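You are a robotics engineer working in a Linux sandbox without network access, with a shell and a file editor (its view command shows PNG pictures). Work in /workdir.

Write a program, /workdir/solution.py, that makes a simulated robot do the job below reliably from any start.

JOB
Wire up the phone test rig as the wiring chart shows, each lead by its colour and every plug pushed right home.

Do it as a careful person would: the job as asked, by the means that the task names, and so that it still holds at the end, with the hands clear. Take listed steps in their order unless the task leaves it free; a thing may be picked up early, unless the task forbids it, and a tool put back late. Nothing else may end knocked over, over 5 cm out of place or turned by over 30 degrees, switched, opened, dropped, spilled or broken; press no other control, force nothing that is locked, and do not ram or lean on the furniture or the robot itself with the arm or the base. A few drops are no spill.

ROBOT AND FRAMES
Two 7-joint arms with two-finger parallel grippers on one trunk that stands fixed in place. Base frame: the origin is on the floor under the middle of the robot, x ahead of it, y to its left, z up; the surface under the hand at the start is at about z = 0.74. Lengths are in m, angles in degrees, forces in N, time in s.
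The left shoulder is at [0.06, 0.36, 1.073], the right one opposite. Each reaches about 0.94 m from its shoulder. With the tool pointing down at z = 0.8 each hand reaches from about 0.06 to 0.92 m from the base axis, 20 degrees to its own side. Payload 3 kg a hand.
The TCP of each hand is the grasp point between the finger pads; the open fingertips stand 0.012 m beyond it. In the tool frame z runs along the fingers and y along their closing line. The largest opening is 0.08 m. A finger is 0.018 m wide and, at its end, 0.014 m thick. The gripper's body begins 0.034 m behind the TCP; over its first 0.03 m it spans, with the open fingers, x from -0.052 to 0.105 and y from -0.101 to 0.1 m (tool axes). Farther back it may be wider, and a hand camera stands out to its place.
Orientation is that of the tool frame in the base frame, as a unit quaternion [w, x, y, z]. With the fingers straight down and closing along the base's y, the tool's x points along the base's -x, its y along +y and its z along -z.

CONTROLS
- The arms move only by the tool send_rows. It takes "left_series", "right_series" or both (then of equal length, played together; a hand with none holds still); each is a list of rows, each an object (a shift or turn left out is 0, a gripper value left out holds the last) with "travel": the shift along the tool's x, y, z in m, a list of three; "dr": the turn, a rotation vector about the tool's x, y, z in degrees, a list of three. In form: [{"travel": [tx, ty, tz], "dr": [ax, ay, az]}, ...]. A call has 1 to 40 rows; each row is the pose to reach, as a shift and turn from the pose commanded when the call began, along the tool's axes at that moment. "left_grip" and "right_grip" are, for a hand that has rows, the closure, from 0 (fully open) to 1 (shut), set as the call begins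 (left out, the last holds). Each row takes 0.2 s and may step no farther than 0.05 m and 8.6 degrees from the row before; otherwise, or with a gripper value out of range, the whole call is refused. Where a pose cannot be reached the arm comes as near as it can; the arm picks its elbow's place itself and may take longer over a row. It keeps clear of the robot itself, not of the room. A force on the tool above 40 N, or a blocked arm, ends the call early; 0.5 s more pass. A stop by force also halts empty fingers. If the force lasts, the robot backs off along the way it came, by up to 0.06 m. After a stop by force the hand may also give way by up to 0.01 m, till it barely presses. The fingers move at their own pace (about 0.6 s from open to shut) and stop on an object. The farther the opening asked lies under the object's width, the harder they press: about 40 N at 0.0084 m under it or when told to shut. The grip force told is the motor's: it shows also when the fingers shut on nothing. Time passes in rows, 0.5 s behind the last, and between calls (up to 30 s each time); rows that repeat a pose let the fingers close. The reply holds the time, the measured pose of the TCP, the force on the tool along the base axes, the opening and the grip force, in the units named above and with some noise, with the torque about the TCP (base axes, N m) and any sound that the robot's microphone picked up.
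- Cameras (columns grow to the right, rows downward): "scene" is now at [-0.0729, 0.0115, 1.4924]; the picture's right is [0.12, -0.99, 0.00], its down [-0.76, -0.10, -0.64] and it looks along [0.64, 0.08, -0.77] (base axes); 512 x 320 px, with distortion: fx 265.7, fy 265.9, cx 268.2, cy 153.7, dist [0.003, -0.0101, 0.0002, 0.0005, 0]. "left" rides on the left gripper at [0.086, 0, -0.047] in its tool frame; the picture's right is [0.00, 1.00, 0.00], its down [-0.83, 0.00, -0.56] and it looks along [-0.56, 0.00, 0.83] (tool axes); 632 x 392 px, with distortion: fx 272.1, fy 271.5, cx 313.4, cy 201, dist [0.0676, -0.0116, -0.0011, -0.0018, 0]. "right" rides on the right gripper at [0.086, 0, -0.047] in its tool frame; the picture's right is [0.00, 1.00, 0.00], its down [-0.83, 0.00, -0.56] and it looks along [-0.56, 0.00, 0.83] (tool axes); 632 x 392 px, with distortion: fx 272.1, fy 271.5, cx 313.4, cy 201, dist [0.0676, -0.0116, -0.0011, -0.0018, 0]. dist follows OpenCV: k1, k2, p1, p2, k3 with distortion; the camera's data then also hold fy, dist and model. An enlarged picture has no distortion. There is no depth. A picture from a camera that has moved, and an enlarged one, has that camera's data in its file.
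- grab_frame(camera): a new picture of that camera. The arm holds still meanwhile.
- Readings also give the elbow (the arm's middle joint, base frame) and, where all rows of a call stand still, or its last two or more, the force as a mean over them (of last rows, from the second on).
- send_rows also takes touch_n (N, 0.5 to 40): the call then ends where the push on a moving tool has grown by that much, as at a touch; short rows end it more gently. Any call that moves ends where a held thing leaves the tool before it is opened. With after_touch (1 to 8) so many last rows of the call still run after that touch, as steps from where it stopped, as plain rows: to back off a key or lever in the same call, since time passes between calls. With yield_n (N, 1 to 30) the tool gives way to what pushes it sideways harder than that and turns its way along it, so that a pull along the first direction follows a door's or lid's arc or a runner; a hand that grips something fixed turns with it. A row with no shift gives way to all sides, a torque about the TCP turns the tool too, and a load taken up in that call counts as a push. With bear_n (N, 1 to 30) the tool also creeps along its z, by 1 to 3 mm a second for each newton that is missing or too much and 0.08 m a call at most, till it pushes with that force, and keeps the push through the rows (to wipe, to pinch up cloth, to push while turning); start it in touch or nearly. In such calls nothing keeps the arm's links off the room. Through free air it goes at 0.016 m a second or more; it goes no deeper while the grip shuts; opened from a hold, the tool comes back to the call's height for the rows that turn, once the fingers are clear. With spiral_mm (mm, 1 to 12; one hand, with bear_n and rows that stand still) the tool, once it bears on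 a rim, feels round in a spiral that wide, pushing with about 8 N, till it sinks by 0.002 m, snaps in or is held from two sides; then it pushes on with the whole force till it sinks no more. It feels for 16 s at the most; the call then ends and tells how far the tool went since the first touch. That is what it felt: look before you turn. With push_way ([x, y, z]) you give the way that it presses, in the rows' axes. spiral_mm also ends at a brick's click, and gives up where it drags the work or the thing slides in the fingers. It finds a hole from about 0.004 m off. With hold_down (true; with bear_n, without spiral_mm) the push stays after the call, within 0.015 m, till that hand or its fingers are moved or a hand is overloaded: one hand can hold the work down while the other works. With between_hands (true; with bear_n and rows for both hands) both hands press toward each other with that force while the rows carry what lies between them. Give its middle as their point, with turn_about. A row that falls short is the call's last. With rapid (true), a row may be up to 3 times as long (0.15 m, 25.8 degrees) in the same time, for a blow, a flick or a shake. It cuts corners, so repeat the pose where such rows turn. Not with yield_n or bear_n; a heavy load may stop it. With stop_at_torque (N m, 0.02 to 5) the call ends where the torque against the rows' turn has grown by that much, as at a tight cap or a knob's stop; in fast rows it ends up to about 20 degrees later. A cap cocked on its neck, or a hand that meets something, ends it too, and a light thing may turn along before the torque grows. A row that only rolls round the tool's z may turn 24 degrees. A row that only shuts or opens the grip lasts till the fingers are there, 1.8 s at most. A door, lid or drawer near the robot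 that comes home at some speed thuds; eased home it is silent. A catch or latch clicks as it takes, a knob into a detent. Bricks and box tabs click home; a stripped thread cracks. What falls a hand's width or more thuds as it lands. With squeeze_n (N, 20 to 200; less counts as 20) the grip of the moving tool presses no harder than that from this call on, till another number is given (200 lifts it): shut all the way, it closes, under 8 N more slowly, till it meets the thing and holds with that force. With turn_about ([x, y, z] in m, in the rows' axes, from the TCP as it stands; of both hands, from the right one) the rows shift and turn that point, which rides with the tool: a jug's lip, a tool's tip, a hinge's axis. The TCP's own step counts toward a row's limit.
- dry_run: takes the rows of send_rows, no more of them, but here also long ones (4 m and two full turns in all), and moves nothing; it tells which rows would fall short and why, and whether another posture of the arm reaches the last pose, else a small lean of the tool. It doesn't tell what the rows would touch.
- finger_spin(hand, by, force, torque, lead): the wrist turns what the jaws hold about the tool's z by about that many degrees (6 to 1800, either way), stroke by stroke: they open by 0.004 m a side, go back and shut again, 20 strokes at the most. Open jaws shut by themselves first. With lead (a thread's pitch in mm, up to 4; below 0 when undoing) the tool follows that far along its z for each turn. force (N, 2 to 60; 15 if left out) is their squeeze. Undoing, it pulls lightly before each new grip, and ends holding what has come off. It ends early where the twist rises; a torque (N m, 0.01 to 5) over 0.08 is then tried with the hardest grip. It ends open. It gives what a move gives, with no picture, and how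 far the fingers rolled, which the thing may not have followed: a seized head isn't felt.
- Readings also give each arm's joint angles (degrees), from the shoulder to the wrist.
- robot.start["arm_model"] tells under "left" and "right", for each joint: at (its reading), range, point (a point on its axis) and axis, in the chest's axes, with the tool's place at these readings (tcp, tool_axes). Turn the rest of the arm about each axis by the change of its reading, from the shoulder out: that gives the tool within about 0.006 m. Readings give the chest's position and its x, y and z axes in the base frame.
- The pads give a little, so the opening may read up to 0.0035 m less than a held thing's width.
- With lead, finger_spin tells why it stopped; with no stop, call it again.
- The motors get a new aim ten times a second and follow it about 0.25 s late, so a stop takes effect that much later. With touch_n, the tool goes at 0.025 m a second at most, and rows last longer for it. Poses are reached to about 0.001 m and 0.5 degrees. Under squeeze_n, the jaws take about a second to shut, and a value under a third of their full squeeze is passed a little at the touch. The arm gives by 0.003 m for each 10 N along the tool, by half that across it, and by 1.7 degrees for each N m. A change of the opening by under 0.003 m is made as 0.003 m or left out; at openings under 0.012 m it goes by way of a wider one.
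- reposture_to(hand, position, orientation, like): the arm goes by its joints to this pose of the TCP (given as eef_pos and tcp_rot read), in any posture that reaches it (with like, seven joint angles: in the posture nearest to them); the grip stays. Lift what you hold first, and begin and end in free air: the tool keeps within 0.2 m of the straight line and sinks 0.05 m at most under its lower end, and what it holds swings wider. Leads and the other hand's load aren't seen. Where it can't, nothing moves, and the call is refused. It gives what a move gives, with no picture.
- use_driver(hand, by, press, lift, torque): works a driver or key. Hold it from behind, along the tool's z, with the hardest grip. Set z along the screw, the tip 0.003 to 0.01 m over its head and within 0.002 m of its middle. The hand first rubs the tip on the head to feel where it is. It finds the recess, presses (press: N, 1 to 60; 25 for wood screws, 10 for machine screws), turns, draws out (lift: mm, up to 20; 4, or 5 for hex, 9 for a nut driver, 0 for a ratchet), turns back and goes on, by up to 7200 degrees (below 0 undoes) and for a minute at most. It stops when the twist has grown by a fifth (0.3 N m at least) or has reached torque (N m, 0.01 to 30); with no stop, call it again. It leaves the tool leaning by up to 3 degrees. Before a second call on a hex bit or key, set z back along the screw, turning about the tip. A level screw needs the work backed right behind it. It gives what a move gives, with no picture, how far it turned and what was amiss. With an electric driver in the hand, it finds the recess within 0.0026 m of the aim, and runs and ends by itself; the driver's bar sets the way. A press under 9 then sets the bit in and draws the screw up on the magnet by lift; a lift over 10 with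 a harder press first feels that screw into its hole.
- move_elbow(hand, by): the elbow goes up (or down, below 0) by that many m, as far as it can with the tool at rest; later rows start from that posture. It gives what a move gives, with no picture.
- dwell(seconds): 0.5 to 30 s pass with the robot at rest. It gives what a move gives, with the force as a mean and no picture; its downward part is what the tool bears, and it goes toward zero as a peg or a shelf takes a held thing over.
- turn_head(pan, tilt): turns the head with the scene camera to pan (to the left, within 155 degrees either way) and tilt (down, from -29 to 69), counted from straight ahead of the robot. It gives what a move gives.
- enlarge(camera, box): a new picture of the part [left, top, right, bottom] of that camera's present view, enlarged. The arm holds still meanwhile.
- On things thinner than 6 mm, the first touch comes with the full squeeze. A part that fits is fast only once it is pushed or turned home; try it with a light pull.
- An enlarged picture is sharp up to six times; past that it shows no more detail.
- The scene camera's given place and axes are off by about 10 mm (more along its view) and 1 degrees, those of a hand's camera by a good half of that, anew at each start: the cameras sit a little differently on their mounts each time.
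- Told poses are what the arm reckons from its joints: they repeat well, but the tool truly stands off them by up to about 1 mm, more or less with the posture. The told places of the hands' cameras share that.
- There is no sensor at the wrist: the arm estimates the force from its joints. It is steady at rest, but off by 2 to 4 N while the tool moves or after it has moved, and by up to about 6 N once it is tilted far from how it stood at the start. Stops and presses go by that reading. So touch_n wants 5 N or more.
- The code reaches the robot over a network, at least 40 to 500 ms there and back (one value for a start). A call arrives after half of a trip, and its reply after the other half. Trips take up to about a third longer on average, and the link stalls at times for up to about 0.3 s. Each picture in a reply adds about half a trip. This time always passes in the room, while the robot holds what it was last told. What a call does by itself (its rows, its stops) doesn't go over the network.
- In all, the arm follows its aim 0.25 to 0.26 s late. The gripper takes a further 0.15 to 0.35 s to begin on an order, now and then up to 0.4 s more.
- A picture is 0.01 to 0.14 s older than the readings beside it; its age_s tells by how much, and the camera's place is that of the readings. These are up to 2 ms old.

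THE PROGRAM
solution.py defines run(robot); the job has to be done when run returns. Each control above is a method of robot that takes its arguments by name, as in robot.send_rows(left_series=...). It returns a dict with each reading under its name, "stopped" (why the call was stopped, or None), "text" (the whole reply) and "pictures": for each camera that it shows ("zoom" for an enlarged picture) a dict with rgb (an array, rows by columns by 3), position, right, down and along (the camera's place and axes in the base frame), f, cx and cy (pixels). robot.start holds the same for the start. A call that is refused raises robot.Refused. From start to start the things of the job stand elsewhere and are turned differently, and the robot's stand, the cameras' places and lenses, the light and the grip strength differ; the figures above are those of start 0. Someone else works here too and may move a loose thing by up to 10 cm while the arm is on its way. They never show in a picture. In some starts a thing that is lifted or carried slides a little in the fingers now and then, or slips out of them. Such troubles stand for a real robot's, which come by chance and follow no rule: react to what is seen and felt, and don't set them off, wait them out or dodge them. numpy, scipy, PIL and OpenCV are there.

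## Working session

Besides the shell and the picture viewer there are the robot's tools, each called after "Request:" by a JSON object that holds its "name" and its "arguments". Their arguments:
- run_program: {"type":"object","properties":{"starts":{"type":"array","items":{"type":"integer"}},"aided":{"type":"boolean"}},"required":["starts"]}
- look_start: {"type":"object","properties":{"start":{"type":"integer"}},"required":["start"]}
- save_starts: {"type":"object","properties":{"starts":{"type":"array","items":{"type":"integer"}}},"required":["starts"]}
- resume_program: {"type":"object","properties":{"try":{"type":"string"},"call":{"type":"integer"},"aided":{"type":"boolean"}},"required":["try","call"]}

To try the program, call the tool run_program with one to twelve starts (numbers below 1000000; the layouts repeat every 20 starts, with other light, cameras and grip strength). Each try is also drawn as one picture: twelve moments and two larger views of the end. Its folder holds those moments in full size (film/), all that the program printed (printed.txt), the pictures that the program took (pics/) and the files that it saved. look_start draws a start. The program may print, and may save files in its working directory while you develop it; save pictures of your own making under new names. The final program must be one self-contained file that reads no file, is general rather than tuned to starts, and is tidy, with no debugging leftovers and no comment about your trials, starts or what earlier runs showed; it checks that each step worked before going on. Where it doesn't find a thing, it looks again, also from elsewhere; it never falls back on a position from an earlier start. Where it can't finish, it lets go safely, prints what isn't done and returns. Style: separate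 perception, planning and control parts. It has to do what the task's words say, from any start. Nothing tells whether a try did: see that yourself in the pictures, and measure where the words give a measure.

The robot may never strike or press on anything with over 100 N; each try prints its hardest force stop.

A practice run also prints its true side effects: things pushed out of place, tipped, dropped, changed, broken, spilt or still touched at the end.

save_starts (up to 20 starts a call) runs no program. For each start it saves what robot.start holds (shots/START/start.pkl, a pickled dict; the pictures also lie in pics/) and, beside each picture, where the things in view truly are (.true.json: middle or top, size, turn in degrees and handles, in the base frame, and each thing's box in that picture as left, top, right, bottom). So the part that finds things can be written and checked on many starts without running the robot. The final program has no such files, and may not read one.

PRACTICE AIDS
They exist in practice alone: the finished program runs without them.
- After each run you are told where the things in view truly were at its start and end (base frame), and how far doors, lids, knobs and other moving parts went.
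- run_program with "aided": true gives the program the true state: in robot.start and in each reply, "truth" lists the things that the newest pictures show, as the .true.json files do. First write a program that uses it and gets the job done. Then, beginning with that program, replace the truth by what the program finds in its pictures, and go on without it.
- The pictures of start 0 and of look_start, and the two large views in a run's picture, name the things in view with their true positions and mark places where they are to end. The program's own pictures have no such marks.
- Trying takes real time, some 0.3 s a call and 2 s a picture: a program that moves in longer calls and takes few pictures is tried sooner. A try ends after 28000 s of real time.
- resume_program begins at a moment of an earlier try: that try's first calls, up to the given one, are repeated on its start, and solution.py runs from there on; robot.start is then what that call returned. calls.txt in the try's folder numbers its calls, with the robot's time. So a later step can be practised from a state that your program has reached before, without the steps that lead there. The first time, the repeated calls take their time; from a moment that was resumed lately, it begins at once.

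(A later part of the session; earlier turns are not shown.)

View /workdir/tmp/a.png

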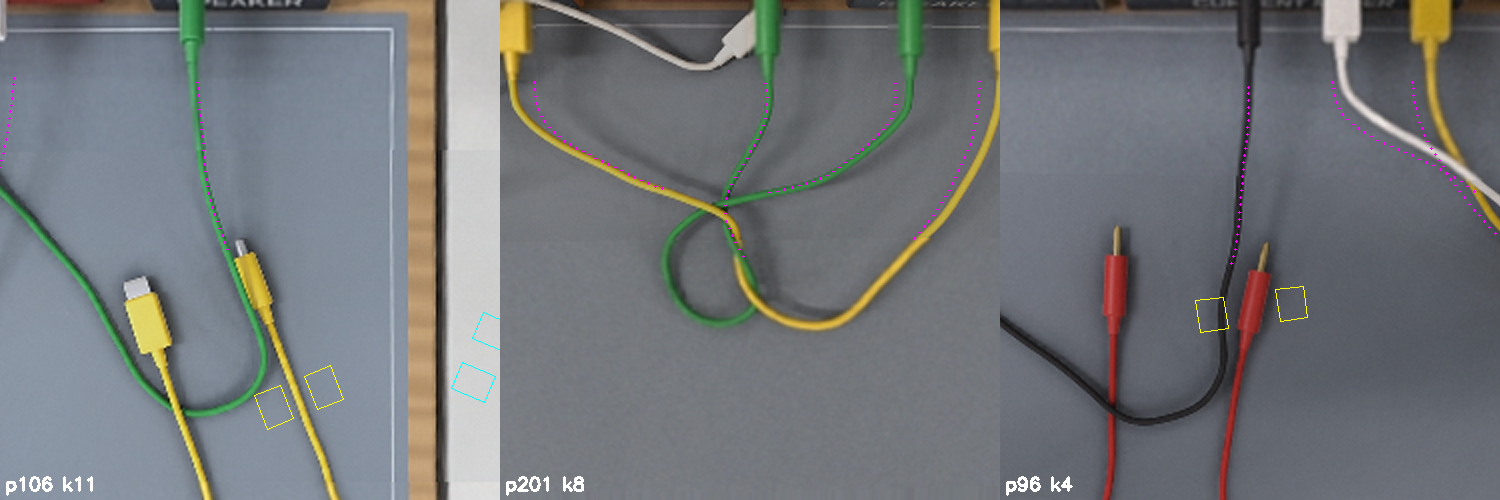

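Request:
{"name": "run_program", "arguments": {"starts": [9,10,0,2,3,7,14,15,16,18,19,8], "aided": true}}

```text
start 9: the program ran to its end; ended at 646 s after 405 calls; force stops 0; side effects: none; picture: runs/018_start9/film.png
truly, at the start (base frame, m): blue lead middle [0.421, 0.249, 0.742]; blue phone plug middle [0.525, 0.288, 0.744], turned -84.0 degrees; blue usb plug middle [0.531, 0.232, 0.744], turned -84.0 degrees; red lead middle [0.46, 0.078, 0.742]; red banana plug middle [0.575, 0.086, 0.745], turned -100.0 degrees; red banana plug middle [0.564, 0.031, 0.745], turned -100.0 degrees; black lead middle [0.379, 0.14, 0.742]; black banana plug middle [0.482, 0.19, 0.745], turned -78.0 degrees; black banana plug middle [0.494, 0.135, 0.745], turned -79.0 degrees; white lead middle [0.359, -0.129, 0.742]; white usb plug middle [0.442, -0.055, 0.744], turned -63.0 degrees; white phone plug middle [0.468, -0.105, 0.744], turned -63.0 degrees; yellow lead middle [0.357, -0.319, 0.743]; yellow usb plug middle [0.448, -0.255, 0.745], turned -69.0 degrees; yellow power plug middle [0.469, -0.306, 0.745], turned -69.0 degrees; green lead middle [0.469, -0.249, 0.742]
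truly, at the end (base frame, m): blue lead middle [0.485, 0.218, 0.759]; blue phone plug middle [0.59, 0.261, 0.776], turned -90.0 degrees; blue usb plug middle [0.591, 0.18, 0.776], turned -90.0 degrees; red lead middle [0.485, 0.079, 0.758]; red banana plug middle [0.593, 0.128, 0.776], turned -90.0 degrees; red banana plug middle [0.593, 0.022, 0.776], turned -90.0 degrees; black lead middle [0.484, 0.033, 0.759]; black banana plug middle [0.593, 0.086, 0.776], turned -90.0 degrees; black banana plug middle [0.592, -0.016, 0.776], turned -90.0 degrees; white lead middle [0.487, -0.124, 0.759]; white usb plug middle [0.591, -0.058, 0.776], turned -90.0 degrees; white phone plug middle [0.591, -0.187, 0.776], turned -90.0 degrees; yellow lead middle [0.499, -0.205, 0.76]; yellow usb plug middle [0.591, -0.098, 0.776], turned -90.0 degrees; yellow power plug middle [0.591, -0.321, 0.776], turned -91.0 degrees; green lead middle [0.496, -0.217, 0.761]
All twelve plugs are home.

start 10: the program ran to its end; ended at 1118 s after 505 calls; force stops 0; side effects: none; picture: runs/018_start10/film.png
truly, at the start (base frame, m): blue lead middle [0.376, 0.188, 0.742]; blue phone plug middle [0.486, 0.204, 0.744], turned -96.0 degrees; blue usb plug middle [0.48, 0.149, 0.744], turned -96.0 degrees; red lead middle [0.415, -0.139, 0.743]; red banana plug middle [0.498, -0.061, 0.745], turned -66.0 degrees; red banana plug middle [0.526, -0.11, 0.745], turned -61.0 degrees; black lead middle [0.411, 0.079, 0.742]; black banana plug middle [0.525, 0.091, 0.745], turned -98.0 degrees; black banana plug middle [0.517, 0.036, 0.745], turned -98.0 degrees; white lead middle [0.334, -0.164, 0.743]; white usb plug middle [0.439, -0.128, 0.745], turned -86.0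 degrees; white phone plug middle [0.442, -0.175, 0.745], turned -82.0 degrees; yellow lead middle [0.439, -0.399, 0.743]; yellow usb plug middle [0.545, -0.401, 0.744], turned -105.0 degrees; yellow power plug middle [0.541, -0.458, 0.745], turned -108.0 degrees; green lead middle [0.398, -0.334, 0.743]
truly, at the end (base frame, m): blue lead middle [0.485, 0.119, 0.759]; blue phone plug middle [0.591, 0.161, 0.776], turned -90.0 degrees; blue usb plug middle [0.591, 0.08, 0.776], turned -90.0 degrees; red lead middle [0.514, -0.076, 0.759]; red banana plug middle [0.593, 0.028, 0.776], turned -90.0 degrees; red banana plug middle [0.593, -0.078, 0.776], turned -90.0 degrees; black lead middle [0.484, -0.06, 0.759]; black banana plug middle [0.593, -0.014, 0.776], turned -90.0 degrees; black banana plug middle [0.593, -0.116, 0.776], turned -90.0 degrees; white lead middle [0.511, -0.176, 0.763]; white usb plug middle [0.591, -0.158, 0.776], turned -91.0 degrees; white phone plug middle [0.591, -0.286, 0.776], turned -91.0 degrees; yellow lead middle [0.509, -0.324, 0.763]; yellow usb plug middle [0.59, -0.199, 0.776], turned -86.0 degrees; yellow power plug middle [0.591, -0.421, 0.776], turned -90.0 degrees; green lead middle [0.501, -0.326, 0.754]
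Going on from a new look: the fingers didn't close on the green lead alone.
Going on from a new look: the right hand was stopped.
The right arm keeps its posture: it found no way there; nothing moved
All twelve plugs are home.

start 0: the program ran to its end; ended at 691 s after 423 calls; force stops 0; side effects: none; picture: runs/018_start0/film.png
truly, at the start (base frame, m): blue lead middle [0.577, 0.336, 0.742]; blue phone plug middle [0.681, 0.297, 0.744], turned -125.0 degrees; blue usb plug middle [0.649, 0.251, 0.744], turned -125.0 degrees; red lead middle [0.539, 0.069, 0.742]; red banana plug middle [0.653, 0.059, 0.745], turned -110.0 degrees; red banana plug middle [0.634, 0.006, 0.745], turned -108.0 degrees; black lead middle [0.521, 0.089, 0.745]; black banana plug middle [0.6, 0.174, 0.745], turned -54.0 degrees; black banana plug middle [0.628, 0.127, 0.746], turned -54.0 degrees; white lead middle [0.538, -0.062, 0.742]; white usb plug middle [0.648, -0.044, 0.744], turned -96.0 degrees; white phone plug middle [0.642, -0.1, 0.744], turned -96.0 degrees; yellow lead middle [0.405, -0.211, 0.742]; yellow usb plug middle [0.517, -0.206, 0.744], turned -102.0 degrees; yellow power plug middle [0.506, -0.261, 0.745], turned -102.0 degrees; green lead middle [0.522, -0.215, 0.743]
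truly, at the end (base frame, m): blue lead middle [0.585, 0.218, 0.759]; blue phone plug middle [0.691, 0.261, 0.776], turned -90.0 degrees; blue usb plug middle [0.691, 0.18, 0.776], turned -90.0 degrees; red lead middle [0.585, 0.076, 0.758]; red banana plug middle [0.693, 0.128, 0.776], turned -90.0 degrees; red banana plug middle [0.693, 0.022, 0.776], turned -90.0 degrees; black lead middle [0.584, 0.033, 0.76]; black banana plug middle [0.692, 0.086, 0.776], turned -90.0 degrees; black banana plug middle [0.693, -0.016, 0.776], turned -90.0 degrees; white lead middle [0.588, -0.123, 0.758]; white usb plug middle [0.691, -0.058, 0.776], turned -90.0 degrees; white phone plug middle [0.691, -0.187, 0.776], turned -91.0 degrees; yellow lead middle [0.598, -0.21, 0.761]; yellow usb plug middle [0.691, -0.098, 0.776], turned -89.0 degrees; yellow power plug middle [0.69, -0.321, 0.776], turned -90.0 degrees; green lead middle [0.587, -0.236, 0.757]
All twelve plugs are home.

start 2: the program ran to its end; ended at 725 s after 464 calls; force stops 0; side effects: none; picture: runs/018_start2/film.png
truly, at the start (base frame, m): blue lead middle [0.362, 0.335, 0.742]; blue phone plug middle [0.468, 0.371, 0.744], turned -86.0 degrees; blue usb plug middle [0.472, 0.315, 0.744], turned -86.0 degrees; red lead middle [0.377, 0.201, 0.744]; red banana plug middle [0.487, 0.174, 0.745], turned -117.0 degrees; red banana plug middle [0.462, 0.125, 0.745], turned -118.0 degrees; black lead middle [0.463, 0.247, 0.743]; black banana plug middle [0.573, 0.284, 0.745], turned -86.0 degrees; black banana plug middle [0.576, 0.229, 0.745], turned -87.0 degrees; white lead middle [0.429, 0.098, 0.742]; white usb plug middle [0.539, 0.078, 0.744], turned -115.0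 degrees; white phone plug middle [0.514, 0.027, 0.744], turned -115.0 degrees; yellow lead middle [0.461, -0.288, 0.742]; yellow usb plug middle [0.545, -0.214, 0.744], turned -63.0 degrees; yellow power plug middle [0.571, -0.263, 0.745], turned -63.0 degrees; green lead middle [0.414, -0.092, 0.742]
truly, at the end (base frame, m): blue lead middle [0.485, 0.323, 0.759]; blue phone plug middle [0.591, 0.361, 0.776], turned -91.0 degrees; blue usb plug middle [0.591, 0.28, 0.776], turned -90.0 degrees; red lead middle [0.486, 0.165, 0.758]; red banana plug middle [0.593, 0.228, 0.776], turned -90.0 degrees; red banana plug middle [0.593, 0.122, 0.776], turned -90.0 degrees; black lead middle [0.485, 0.148, 0.76]; black banana plug middle [0.593, 0.186, 0.776], turned -90.0 degrees; black banana plug middle [0.592, 0.084, 0.776], turned -90.0 degrees; white lead middle [0.488, -0.024, 0.759]; white usb plug middle [0.591, 0.042, 0.776], turned -90.0 degrees; white phone plug middle [0.591, -0.087, 0.776], turned -90.0 degrees; yellow lead middle [0.497, -0.112, 0.761]; yellow usb plug middle [0.59, 0.001, 0.776], turned -86.0 degrees; yellow power plug middle [0.592, -0.221, 0.776], turned -91.0 degrees; green lead middle [0.484, -0.147, 0.756]
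All twelve plugs are home.

start 3: the program ran to its end; ended at 708 s after 420 calls; force stops 0; side effects: none; picture: runs/018_start3/film.png
truly, at the start (base frame, m): blue lead middle [0.448, 0.308, 0.742]; blue phone plug middle [0.556, 0.28, 0.744], turned -119.0 degrees; blue usb plug middle [0.529, 0.231, 0.744], turned -119.0 degrees; red lead middle [0.462, 0.082, 0.742]; red banana plug middle [0.578, 0.074, 0.745], turned -112.0 degrees; red banana plug middle [0.556, 0.022, 0.745], turned -112.0 degrees; black lead middle [0.415, 0.184, 0.742]; black banana plug middle [0.526, 0.156, 0.745], turned -118.0 degrees; black banana plug middle [0.5, 0.107, 0.745], turned -118.0 degrees; white lead middle [0.446, -0.195, 0.742]; white usb plug middle [0.523, -0.118, 0.744], turned -64.0 degrees; white phone plug middle [0.555, -0.165, 0.744], turned -60.0 degrees; yellow lead middle [0.36, -0.321, 0.742]; yellow usb plug middle [0.471, -0.307, 0.744], turned -97.0 degrees; yellow power plug middle [0.464, -0.362, 0.745], turned -97.0 degrees; green lead middle [0.385, -0.226, 0.743]
truly, at the end (base frame, m): blue lead middle [0.485, 0.222, 0.759]; blue phone plug middle [0.59, 0.261, 0.776], turned -91.0 degrees; blue usb plug middle [0.591, 0.18, 0.776], turned -90.0 degrees; red lead middle [0.485, 0.069, 0.758]; red banana plug middle [0.593, 0.128, 0.776], turned -90.0 degrees; red banana plug middle [0.593, 0.022, 0.776], turned -90.0 degrees; black lead middle [0.483, 0.033, 0.759]; black banana plug middle [0.592, 0.086, 0.776], turned -90.0 degrees; black banana plug middle [0.591, -0.016, 0.776], turned -90.0 degrees; white lead middle [0.487, -0.121, 0.759]; white usb plug middle [0.591, -0.058, 0.776], turned -90.0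 degrees; white phone plug middle [0.59, -0.186, 0.776], turned -92.0 degrees; yellow lead middle [0.498, -0.209, 0.763]; yellow usb plug middle [0.59, -0.098, 0.777], turned -89.0 degrees; yellow power plug middle [0.591, -0.321, 0.776], turned -90.0 degrees; green lead middle [0.484, -0.243, 0.758]
All twelve plugs are home.

start 7: the program ran to its end; ended at 855 s after 461 calls; force stops 0; side effects: none; picture: runs/018_start7/film.png
truly, at the start (base frame, m): blue lead middle [0.569, 0.332, 0.742]; blue phone plug middle [0.68, 0.343, 0.744], turned -99.0 degrees; blue usb plug middle [0.672, 0.288, 0.744], turned -99.0 degrees; red lead middle [0.491, 0.092, 0.742]; red banana plug middle [0.597, 0.137, 0.745], turned -81.0 degrees; red banana plug middle [0.605, 0.082, 0.745], turned -81.0 degrees; black lead middle [0.553, 0.168, 0.742]; black banana plug middle [0.658, 0.207, 0.745], turned -79.0 degrees; black banana plug middle [0.668, 0.152, 0.745], turned -79.0 degrees; white lead middle [0.486, -0.082, 0.742]; white usb plug middle [0.567, -0.005, 0.744], turned -62.0 degrees; white phone plug middle [0.594, -0.055, 0.744], turned -62.0 degrees; yellow lead middle [0.511, -0.29, 0.742]; yellow usb plug middle [0.621, -0.27, 0.744], turned -94.0 degrees; yellow power plug middle [0.617, -0.326, 0.745], turned -94.0 degrees; green lead middle [0.522, -0.158, 0.742]
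truly, at the end (base frame, m): blue lead middle [0.585, 0.269, 0.759]; blue phone plug middle [0.691, 0.311, 0.776], turned -91.0 degrees; blue usb plug middle [0.691, 0.23, 0.776], turned -90.0 degrees; red lead middle [0.586, 0.122, 0.755]; red banana plug middle [0.693, 0.178, 0.776], turned -90.0 degrees; red banana plug middle [0.692, 0.072, 0.776], turned -90.0 degrees; black lead middle [0.584, 0.089, 0.759]; black banana plug middle [0.692, 0.136, 0.776], turned -90.0 degrees; black banana plug middle [0.693, 0.034, 0.776], turned -90.0 degrees; white lead middle [0.587, -0.071, 0.758]; white usb plug middle [0.691, -0.008, 0.776], turned -90.0 degrees; white phone plug middle [0.689, -0.136, 0.776], turned -92.0 degrees; yellow lead middle [0.599, -0.159, 0.76]; yellow usb plug middle [0.691, -0.048, 0.776], turned -89.0 degrees; yellow power plug middle [0.691, -0.271, 0.777], turned -90.0 degrees; green lead middle [0.583, -0.196, 0.758]
Going on from a new look: the fingers didn't close on the black lead alone.
All twelve plugs are home.

start 14: the program ran to its end; ended at 638 s after 418 calls; force stops 0; side effects: none; picture: runs/018_start14/film.png
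truly, at the start (base frame, m): blue lead middle [0.373, 0.175, 0.742]; blue phone plug middle [0.48, 0.203, 0.744], turned -89.0 degrees; blue usb plug middle [0.481, 0.147, 0.744], turned -89.0 degrees; red lead middle [0.421, -0.085, 0.742]; red banana plug middle [0.526, -0.038, 0.745], turned -80.0 degrees; red banana plug middle [0.535, -0.093, 0.745], turned -80.0 degrees; black lead middle [0.409, 0.053, 0.742]; black banana plug middle [0.516, 0.096, 0.745], turned -82.0 degrees; black banana plug middle [0.523, 0.041, 0.745], turned -82.0 degrees; white lead middle [0.419, -0.164, 0.742]; white usb plug middle [0.529, -0.145, 0.744], turned -94.0 degrees; white phone plug middle [0.524, -0.2, 0.744], turned -94.0 degrees; yellow lead middle [0.339, -0.43, 0.743]; yellow usb plug middle [0.428, -0.363, 0.745], turned -68.0 degrees; yellow power plug middle [0.451, -0.414, 0.745], turned -68.0 degrees; green lead middle [0.447, -0.339, 0.742]
truly, at the end (base frame, m): blue lead middle [0.485, 0.119, 0.76]; blue phone plug middle [0.591, 0.161, 0.776], turned -90.0 degrees; blue usb plug middle [0.59, 0.08, 0.776], turned -90.0 degrees; red lead middle [0.484, -0.025, 0.758]; red banana plug middle [0.592, 0.028, 0.776], turned -90.0 degrees; red banana plug middle [0.593, -0.078, 0.776], turned -90.0 degrees; black lead middle [0.484, -0.068, 0.76]; black banana plug middle [0.592, -0.014, 0.776], turned -89.0 degrees; black banana plug middle [0.593, -0.116, 0.776], turned -90.0 degrees; white lead middle [0.489, -0.237, 0.759]; white usb plug middle [0.591, -0.158, 0.776], turned -89.0 degrees; white phone plug middle [0.59, -0.287, 0.776], turned -91.0 degrees; yellow lead middle [0.498, -0.309, 0.763]; yellow usb plug middle [0.591, -0.198, 0.776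], turned -89.0 degrees; yellow power plug middle [0.592, -0.421, 0.776], turned -91.0 degrees; green lead middle [0.487, -0.33, 0.758]
All twelve plugs are home.

start 15: the program ran to its end; ended at 818 s after 449 calls; force stops 0; side effects: none; picture: runs/018_start15/film.png
truly, at the start (base frame, m): blue lead middle [0.575, 0.212, 0.743]; blue phone plug middle [0.656, 0.289, 0.744], turned -60.0 degrees; blue usb plug middle [0.682, 0.24, 0.744], turned -64.0 degrees; red lead middle [0.541, 0.071, 0.742]; red banana plug middle [0.656, 0.066, 0.745], turned -107.0 degrees; red banana plug middle [0.639, 0.012, 0.745], turned -107.0 degrees; black lead middle [0.536, 0.156, 0.743]; black banana plug middle [0.648, 0.164, 0.746], turned -98.0 degrees; black banana plug middle [0.643, 0.111, 0.745], turned -100.0 degrees; white lead middle [0.494, -0.087, 0.742]; white usb plug middle [0.605, -0.084, 0.744], turned -103.0 degrees; white phone plug middle [0.592, -0.139, 0.744], turned -103.0 degrees; yellow lead middle [0.452, -0.304, 0.742]; yellow usb plug middle [0.553, -0.256, 0.744], turned -79.0 degrees; yellow power plug middle [0.564, -0.311, 0.745], turned -79.0 degrees; green lead middle [0.572, -0.184, 0.742]
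truly, at the end (base frame, m): blue lead middle [0.591, 0.199, 0.759]; blue phone plug middle [0.691, 0.26, 0.776], turned -89.0 degrees; blue usb plug middle [0.691, 0.18, 0.776], turned -90.0 degrees; red lead middle [0.589, 0.063, 0.755]; red banana plug middle [0.693, 0.128, 0.776], turned -90.0 degrees; red banana plug middle [0.693, 0.022, 0.776], turned -90.0 degrees; black lead middle [0.603, 0.077, 0.762]; black banana plug middle [0.692, 0.086, 0.776], turned -90.0 degrees; black banana plug middle [0.693, -0.016, 0.776], turned -90.0 degrees; white lead middle [0.587, -0.122, 0.758]; white usb plug middle [0.691, -0.058, 0.776], turned -90.0 degrees; white phone plug middle [0.69, -0.187, 0.776], turned -91.0 degrees; yellow lead middle [0.598, -0.21, 0.763]; yellow usb plug middle [0.69, -0.098, 0.777], turned -89.0 degrees; yellow power plug middle [0.692, -0.321, 0.776], turned -91.0 degrees; green lead middle [0.584, -0.24, 0.757]
Going on from a new look: the fingers didn't close on the blue lead alone.
All twelve plugs are home.

start 16: the program ran to its end; ended at 705 s after 419 calls; force stops 0; side effects: none; picture: runs/018_start16/film.png
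truly, at the start (base frame, m): blue lead middle [0.41, 0.297, 0.742]; blue phone plug middle [0.517, 0.33, 0.744], turned -87.0 degrees; blue usb plug middle [0.519, 0.274, 0.744], turned -87.0 degrees; red lead middle [0.387, 0.068, 0.742]; red banana plug middle [0.499, 0.09, 0.745], turned -94.0 degrees; red banana plug middle [0.496, 0.034, 0.745], turned -94.0 degrees; black lead middle [0.376, 0.143, 0.742]; black banana plug middle [0.483, 0.182, 0.745], turned -84.0 degrees; black banana plug middle [0.489, 0.127, 0.745], turned -84.0 degrees; white lead middle [0.339, -0.082, 0.742]; white usb plug middle [0.441, -0.037, 0.744], turned -81.0 degrees; white phone plug middle [0.449, -0.092, 0.744], turned -81.0 degrees; yellow lead middle [0.412, -0.368, 0.742]; yellow usb plug middle [0.508, -0.311, 0.744], turned -74.0 degrees; yellow power plug middle [0.524, -0.365, 0.745], turned -74.0 degrees; green lead middle [0.438, -0.253, 0.742]
truly, at the end (base frame, m): blue lead middle [0.485, 0.218, 0.759]; blue phone plug middle [0.59, 0.261, 0.776], turned -90.0 degrees; blue usb plug middle [0.591, 0.18, 0.776], turned -90.0 degrees; red lead middle [0.484, 0.08, 0.758]; red banana plug middle [0.593, 0.128, 0.776], turned -90.0 degrees; red banana plug middle [0.592, 0.022, 0.776], turned -90.0 degrees; black lead middle [0.484, 0.032, 0.759]; black banana plug middle [0.593, 0.086, 0.776], turned -90.0 degrees; black banana plug middle [0.593, -0.016, 0.776], turned -90.0 degrees; white lead middle [0.488, -0.121, 0.758]; white usb plug middle [0.591, -0.058, 0.776], turned -90.0 degrees; white phone plug middle [0.591, -0.187, 0.776], turned -91.0 degrees; yellow lead middle [0.498, -0.21, 0.763]; yellow usb plug middle [0.591, -0.098, 0.776], turned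 -90.0 degrees; yellow power plug middle [0.591, -0.321, 0.776], turned -90.0 degrees; green lead middle [0.484, -0.242, 0.757]
All twelve plugs are home.

start 18: the program ran to its end; ended at 923 s after 557 calls; force stops 0; side effects: none; picture: runs/018_start18/film.png
truly, at the start (base frame, m): blue lead middle [0.414, 0.232, 0.742]; blue phone plug middle [0.524, 0.244, 0.744], turned -98.0 degrees; blue usb plug middle [0.517, 0.189, 0.744], turned -98.0 degrees; red lead middle [0.496, 0.037, 0.743]; red banana plug middle [0.606, -0.002, 0.745], turned -120.0 degrees; red banana plug middle [0.571, -0.048, 0.745], turned -123.0 degrees; black lead middle [0.448, 0.086, 0.743]; black banana plug middle [0.559, 0.116, 0.745], turned -88.0 degrees; black banana plug middle [0.56, 0.064, 0.746], turned -89.0 degrees; white lead middle [0.517, -0.187, 0.742]; white usb plug middle [0.628, -0.179, 0.744], turned -100.0 degrees; white phone plug middle [0.618, -0.234, 0.744], turned -100.0 degrees; yellow lead middle [0.448, -0.344, 0.742]; yellow usb plug middle [0.554, -0.308, 0.744], turned -86.0 degrees; yellow power plug middle [0.559, -0.363, 0.745], turned -86.0 degrees; green lead middle [0.385, -0.179, 0.743]
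truly, at the end (base frame, m): blue lead middle [0.535, 0.168, 0.76]; blue phone plug middle [0.641, 0.211, 0.776], turned -90.0 degrees; blue usb plug middle [0.641, 0.13, 0.776], turned -90.0 degrees; red lead middle [0.534, 0.02, 0.758]; red banana plug middle [0.643, 0.078, 0.776], turned -90.0 degrees; red banana plug middle [0.642, -0.028, 0.776], turned -90.0 degrees; black lead middle [0.534, -0.013, 0.759]; black banana plug middle [0.643, 0.036, 0.776], turned -90.0 degrees; black banana plug middle [0.643, -0.066, 0.776], turned -90.0 degrees; white lead middle [0.538, -0.177, 0.758]; white usb plug middle [0.641, -0.108, 0.776], turned -90.0 degrees; white phone plug middle [0.641, -0.237, 0.776], turned -90.0 degrees; yellow lead middle [0.55, -0.248, 0.761]; yellow usb plug middle [0.64, -0.149, 0.775], turned -86.0 degrees; yellow power plug middle [0.641, -0.371, 0.776], turned -91.0 degrees; green lead middle [0.534, -0.297, 0.757]
Going on from a new look: the white lead can't be reached.
Going on from a new look: the white lead can't be reached.
Going on from a new look: the white plug didn't find the red phone socket.
All twelve plugs are home.

start 19: the program ran to its end; ended at 684 s after 422 calls; force stops 0; side effects: none; picture: runs/018_start19/film.png
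truly, at the start (base frame, m): blue lead middle [0.54, 0.411, 0.742]; blue phone plug middle [0.644, 0.449, 0.744], turned -84.0 degrees; blue usb plug middle [0.65, 0.394, 0.744], turned -84.0 degrees; red lead middle [0.536, 0.103, 0.742]; red banana plug middle [0.638, 0.154, 0.745], turned -78.0 degrees; red banana plug middle [0.65, 0.099, 0.745], turned -78.0 degrees; black lead middle [0.47, 0.227, 0.742]; black banana plug middle [0.581, 0.253, 0.745], turned -91.0 degrees; black banana plug middle [0.58, 0.197, 0.745], turned -91.0 degrees; white lead middle [0.542, 0.023, 0.742]; white usb plug middle [0.653, 0.034, 0.744], turned -99.0 degrees; white phone plug middle [0.643, -0.022, 0.744], turned -99.0 degrees; yellow lead middle [0.414, -0.139, 0.742]; yellow usb plug middle [0.521, -0.105, 0.744], turned -87.0 degrees; yellow power plug middle [0.524, -0.161, 0.746], turned -87.0 degrees; green lead middle [0.562, -0.159, 0.742]
truly, at the end (base frame, m): blue lead middle [0.585, 0.319, 0.759]; blue phone plug middle [0.691, 0.361, 0.776], turned -90.0 degrees; blue usb plug middle [0.691, 0.28, 0.776], turned -90.0 degrees; red lead middle [0.584, 0.176, 0.758]; red banana plug middle [0.693, 0.228, 0.776], turned -90.0 degrees; red banana plug middle [0.692, 0.122, 0.776], turned -90.0 degrees; black lead middle [0.584, 0.134, 0.759]; black banana plug middle [0.693, 0.186, 0.776], turned -90.0 degrees; black banana plug middle [0.693, 0.084, 0.776], turned -90.0 degrees; white lead middle [0.588, -0.017, 0.758]; white usb plug middle [0.691, 0.042, 0.776], turned -90.0 degrees; white phone plug middle [0.691, -0.087, 0.776], turned -90.0 degrees; yellow lead middle [0.599, -0.108, 0.761]; yellow usb plug middle [0.69, 0.002, 0.776], turned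 -89.0 degrees; yellow power plug middle [0.692, -0.221, 0.776], turned -91.0 degrees; green lead middle [0.594, -0.119, 0.762]
All twelve plugs are home.

start 8: the program ran to its end; ended at 1035 s after 485 calls; force stops 0; side effects: none; picture: runs/018_start8/film.png
truly, at the start (base frame, m): blue lead middle [0.481, 0.343, 0.742]; blue phone plug middle [0.589, 0.319, 0.744], turned -117.0 degrees; blue usb plug middle [0.564, 0.269, 0.744], turned -117.0 degrees; red lead middle [0.45, 0.023, 0.742]; red banana plug middle [0.563, 0.042, 0.745], turned -95.0 degrees; red banana plug middle [0.559, -0.014, 0.745], turned -95.0 degrees; black lead middle [0.406, 0.125, 0.742]; black banana plug middle [0.515, 0.16, 0.745], turned -86.0 degrees; black banana plug middle [0.519, 0.104, 0.745], turned -86.0 degrees; white lead middle [0.374, -0.086, 0.742]; white usb plug middle [0.467, -0.025, 0.744], turned -72.0 degrees; white phone plug middle [0.484, -0.079, 0.744], turned -72.0 degrees; yellow lead middle [0.446, -0.308, 0.742]; yellow usb plug middle [0.558, -0.31, 0.744], turned -105.0 degrees; yellow power plug middle [0.544, -0.364, 0.745], turned -105.0 degrees; green lead middle [0.322, -0.214, 0.742]
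truly, at the end (base frame, m): blue lead middle [0.485, 0.219, 0.759]; blue phone plug middle [0.591, 0.261, 0.776], turned -91.0 degrees; blue usb plug middle [0.591, 0.18, 0.776], turned -90.0 degrees; red lead middle [0.486, 0.06, 0.759]; red banana plug middle [0.593, 0.128, 0.776], turned -90.0 degrees; red banana plug middle [0.592, 0.022, 0.776], turned -90.0 degrees; black lead middle [0.485, 0.042, 0.76]; black banana plug middle [0.593, 0.086, 0.776], turned -90.0 degrees; black banana plug middle [0.593, -0.016, 0.776], turned -90.0 degrees; white lead middle [0.488, -0.124, 0.759]; white usb plug middle [0.591, -0.058, 0.776], turned -90.0 degrees; white phone plug middle [0.591, -0.187, 0.776], turned -90.0 degrees; yellow lead middle [0.499, -0.212, 0.759]; yellow usb plug middle [0.591, -0.098, 0.776], turned -89.0 degrees; yellow power plug middle [0.59, -0.321, 0.776], turned -90.0 degrees; green lead middle [0.485, -0.241, 0.757]
Going on from a new look: the right hand was stopped.
All twelve plugs are home.
```

```bash
cd /workdir; python3 p2.py 40 018_start{9,10,0,2,3,7,14,15,16,18,19,8} | cut -c1-520; for s in 7 3; do grep ' seat ' runs/018_start$s/out.txt | tail -12 | sed 's/.*colour=//; s/kind=//; s/  */ /g' | tr '\n' ';' ; echo; done; python3 ps.py 018_start7 8 | cut -c1-300; python3 ps.py 018_start3 5 | cut -c1-300; python3 ps.py 018_start18 8 | cut -c1-400
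```

```text
start9  5 2 3 1 0 4 S7(p79,r77,c77) 10 9 11 7 8 6 | 646s
start10  7 S10(p44,r63,c52) 11 10(c72,p61)!grip[62] 10(c42,p70) S9(p78,r47,c62)!stop[78] 9 S8(p91,r43,c75) S6(p96,r15,c48) 6 8 S4~8(p120,r49,c70) 4 5 2 3 1 0 | 1118s
start0  4 5 2 3 1 S0(p67,r69,c74) 0 8 7(c60,p93) 6~0 S10(p111,r53,c38) 10 11 9 | 691s
start2  0 7 10 S11(p63,r86,c102) S11~0(p70,r17,c42) 11~0(c77,p79) S9~0(p88,r47,c39) 9 8 6 4 5 2 3 1 | 725s
start3  S0(p27,r17,c12) 0 4 5 2 3~0 1 10 11 9(c115,p109) 6 7~8 8 | 708s
start7  5 2(c59,p37) S3~8(p46,r65,c58)!grip[46] S3~8(p53,r71,c62) 4~0 3 1 S0(p83,r77,c66) 0 6 10 9 8 7(c62,p133) 11 | 855s
start14  4 5 2 11 8 7 10~0 9~4 6 3 1 0 | 638s
start15  4 5 2 3 S1(p61,r55,c70) 0 S1~4(p72,r63,c72)!grip[72] S1~8(p76,r63,c74) 6 11(c46,p97) 9 8 7 10 1 | 818s
start16  5 2 S3(p46,r17,c24) 3 1 0 4 6 10 11 9 8 7~0 | 705s
start18  4 5 3 1 0 S2(p67,r49,c34) 2 S10(p83,r15,c60) 7 6!NOSTEP[103] 10 9 6!NOSTEP[128] S6~4(p134,r47,c40) 11~16 8!miss[151] S8(p157,r43,c30) 8 6~0 | 923s
start19  1 S0(p37,r61,c50) 0 4 5 2 3 6 S11(p97,r60,c46) 11 10 9 8 7 | 684s
start8  S1(p27,r17,c0) 2 4 10 7~0 S11(p83,r17,c30)!stop[84] S11(p91,r17,c31) 11 9 8 6 5~4 3 1 S0(p152,r85,c90) 0 | 1034s
white usb shift=[0.375 0.05 ] q=0.8286;yellow usb shift=[0.36 0.0557] q=0.8151;white phone shift=[-0.935 0.77 ] q=0.7313;green audio shift=[-0.365 -0.3571] q=0.8715;green audio shift=[-0.685 -0.2686] q=0.8532;yellow power shift=[-0.09 -0.7086] q=0.8195;blue phone shift=[0.4 1.4] q=0.7795;blue usb shift=[0.235 0.4343] q=0.8696;red banana shift=[0.99 0.59] q=0.8428;black banana shift=[0.915 0.35 ] q=0.8303;red banana shift=[0.76 0.24] q=0.8417;black banana shift=[0.735 0.5057] q=0.7143;
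white usb shift=[0.325 0.4214] q=0.872;yellow usb shift=[-0.035 0.3886] q=0.8874;white phone shift=[0.2 0.7357] q=0.7902;green audio shift=[ 0.375 -0.5 ] q=0.8581;green audio shift=[0.51 0.0029] q=0.8562;yellow power shift=[0.265 0.0914] q=0.8539;blue phone shift=[-0.035 0.2 ] q=0.8449;blue usb shift=[ 0.17 -0.07] q=0.8778;red banana shift=[0.985 0.0914] q=0.8345;black banana shift=[-0.74 0.0529] q=0.8796;red banana shift=[ 1.015 -0.1886] q=0.8425;black banana shift=[-1.165 0.04 ] q=0.7649;
689s c374 p126 k8 y-21 l16 w13 cl5 |p128 h(-1,-1,0) q0.6 pi0 P-3.4:8 -1.0:8*
208s c123 p56 k5 y-29 l28 w11 cl8 |p58 h(3,1,-0) q0.6 pi0 0.5:11*
701s c413 p148 k8 y-16 l28 w13 cl8 |p150 h(8,0,-1) q0.6 pi2 |p151 h(2,0,0) q0.6 pi0 1.7:21 2.3:28 2.2:21 2.3:26 2.4:22 2.6:27 !!787s white plug didn't find the red phone socket
803s c483 p157 k8 SHIFT y-9 l0 w4 cl30
831s c497 p163 k8 y-1 l16 w13 cl5 |p165 h(-0,-0,0) q0.6 pi0 P-4.7:8 -0.8:10*
```

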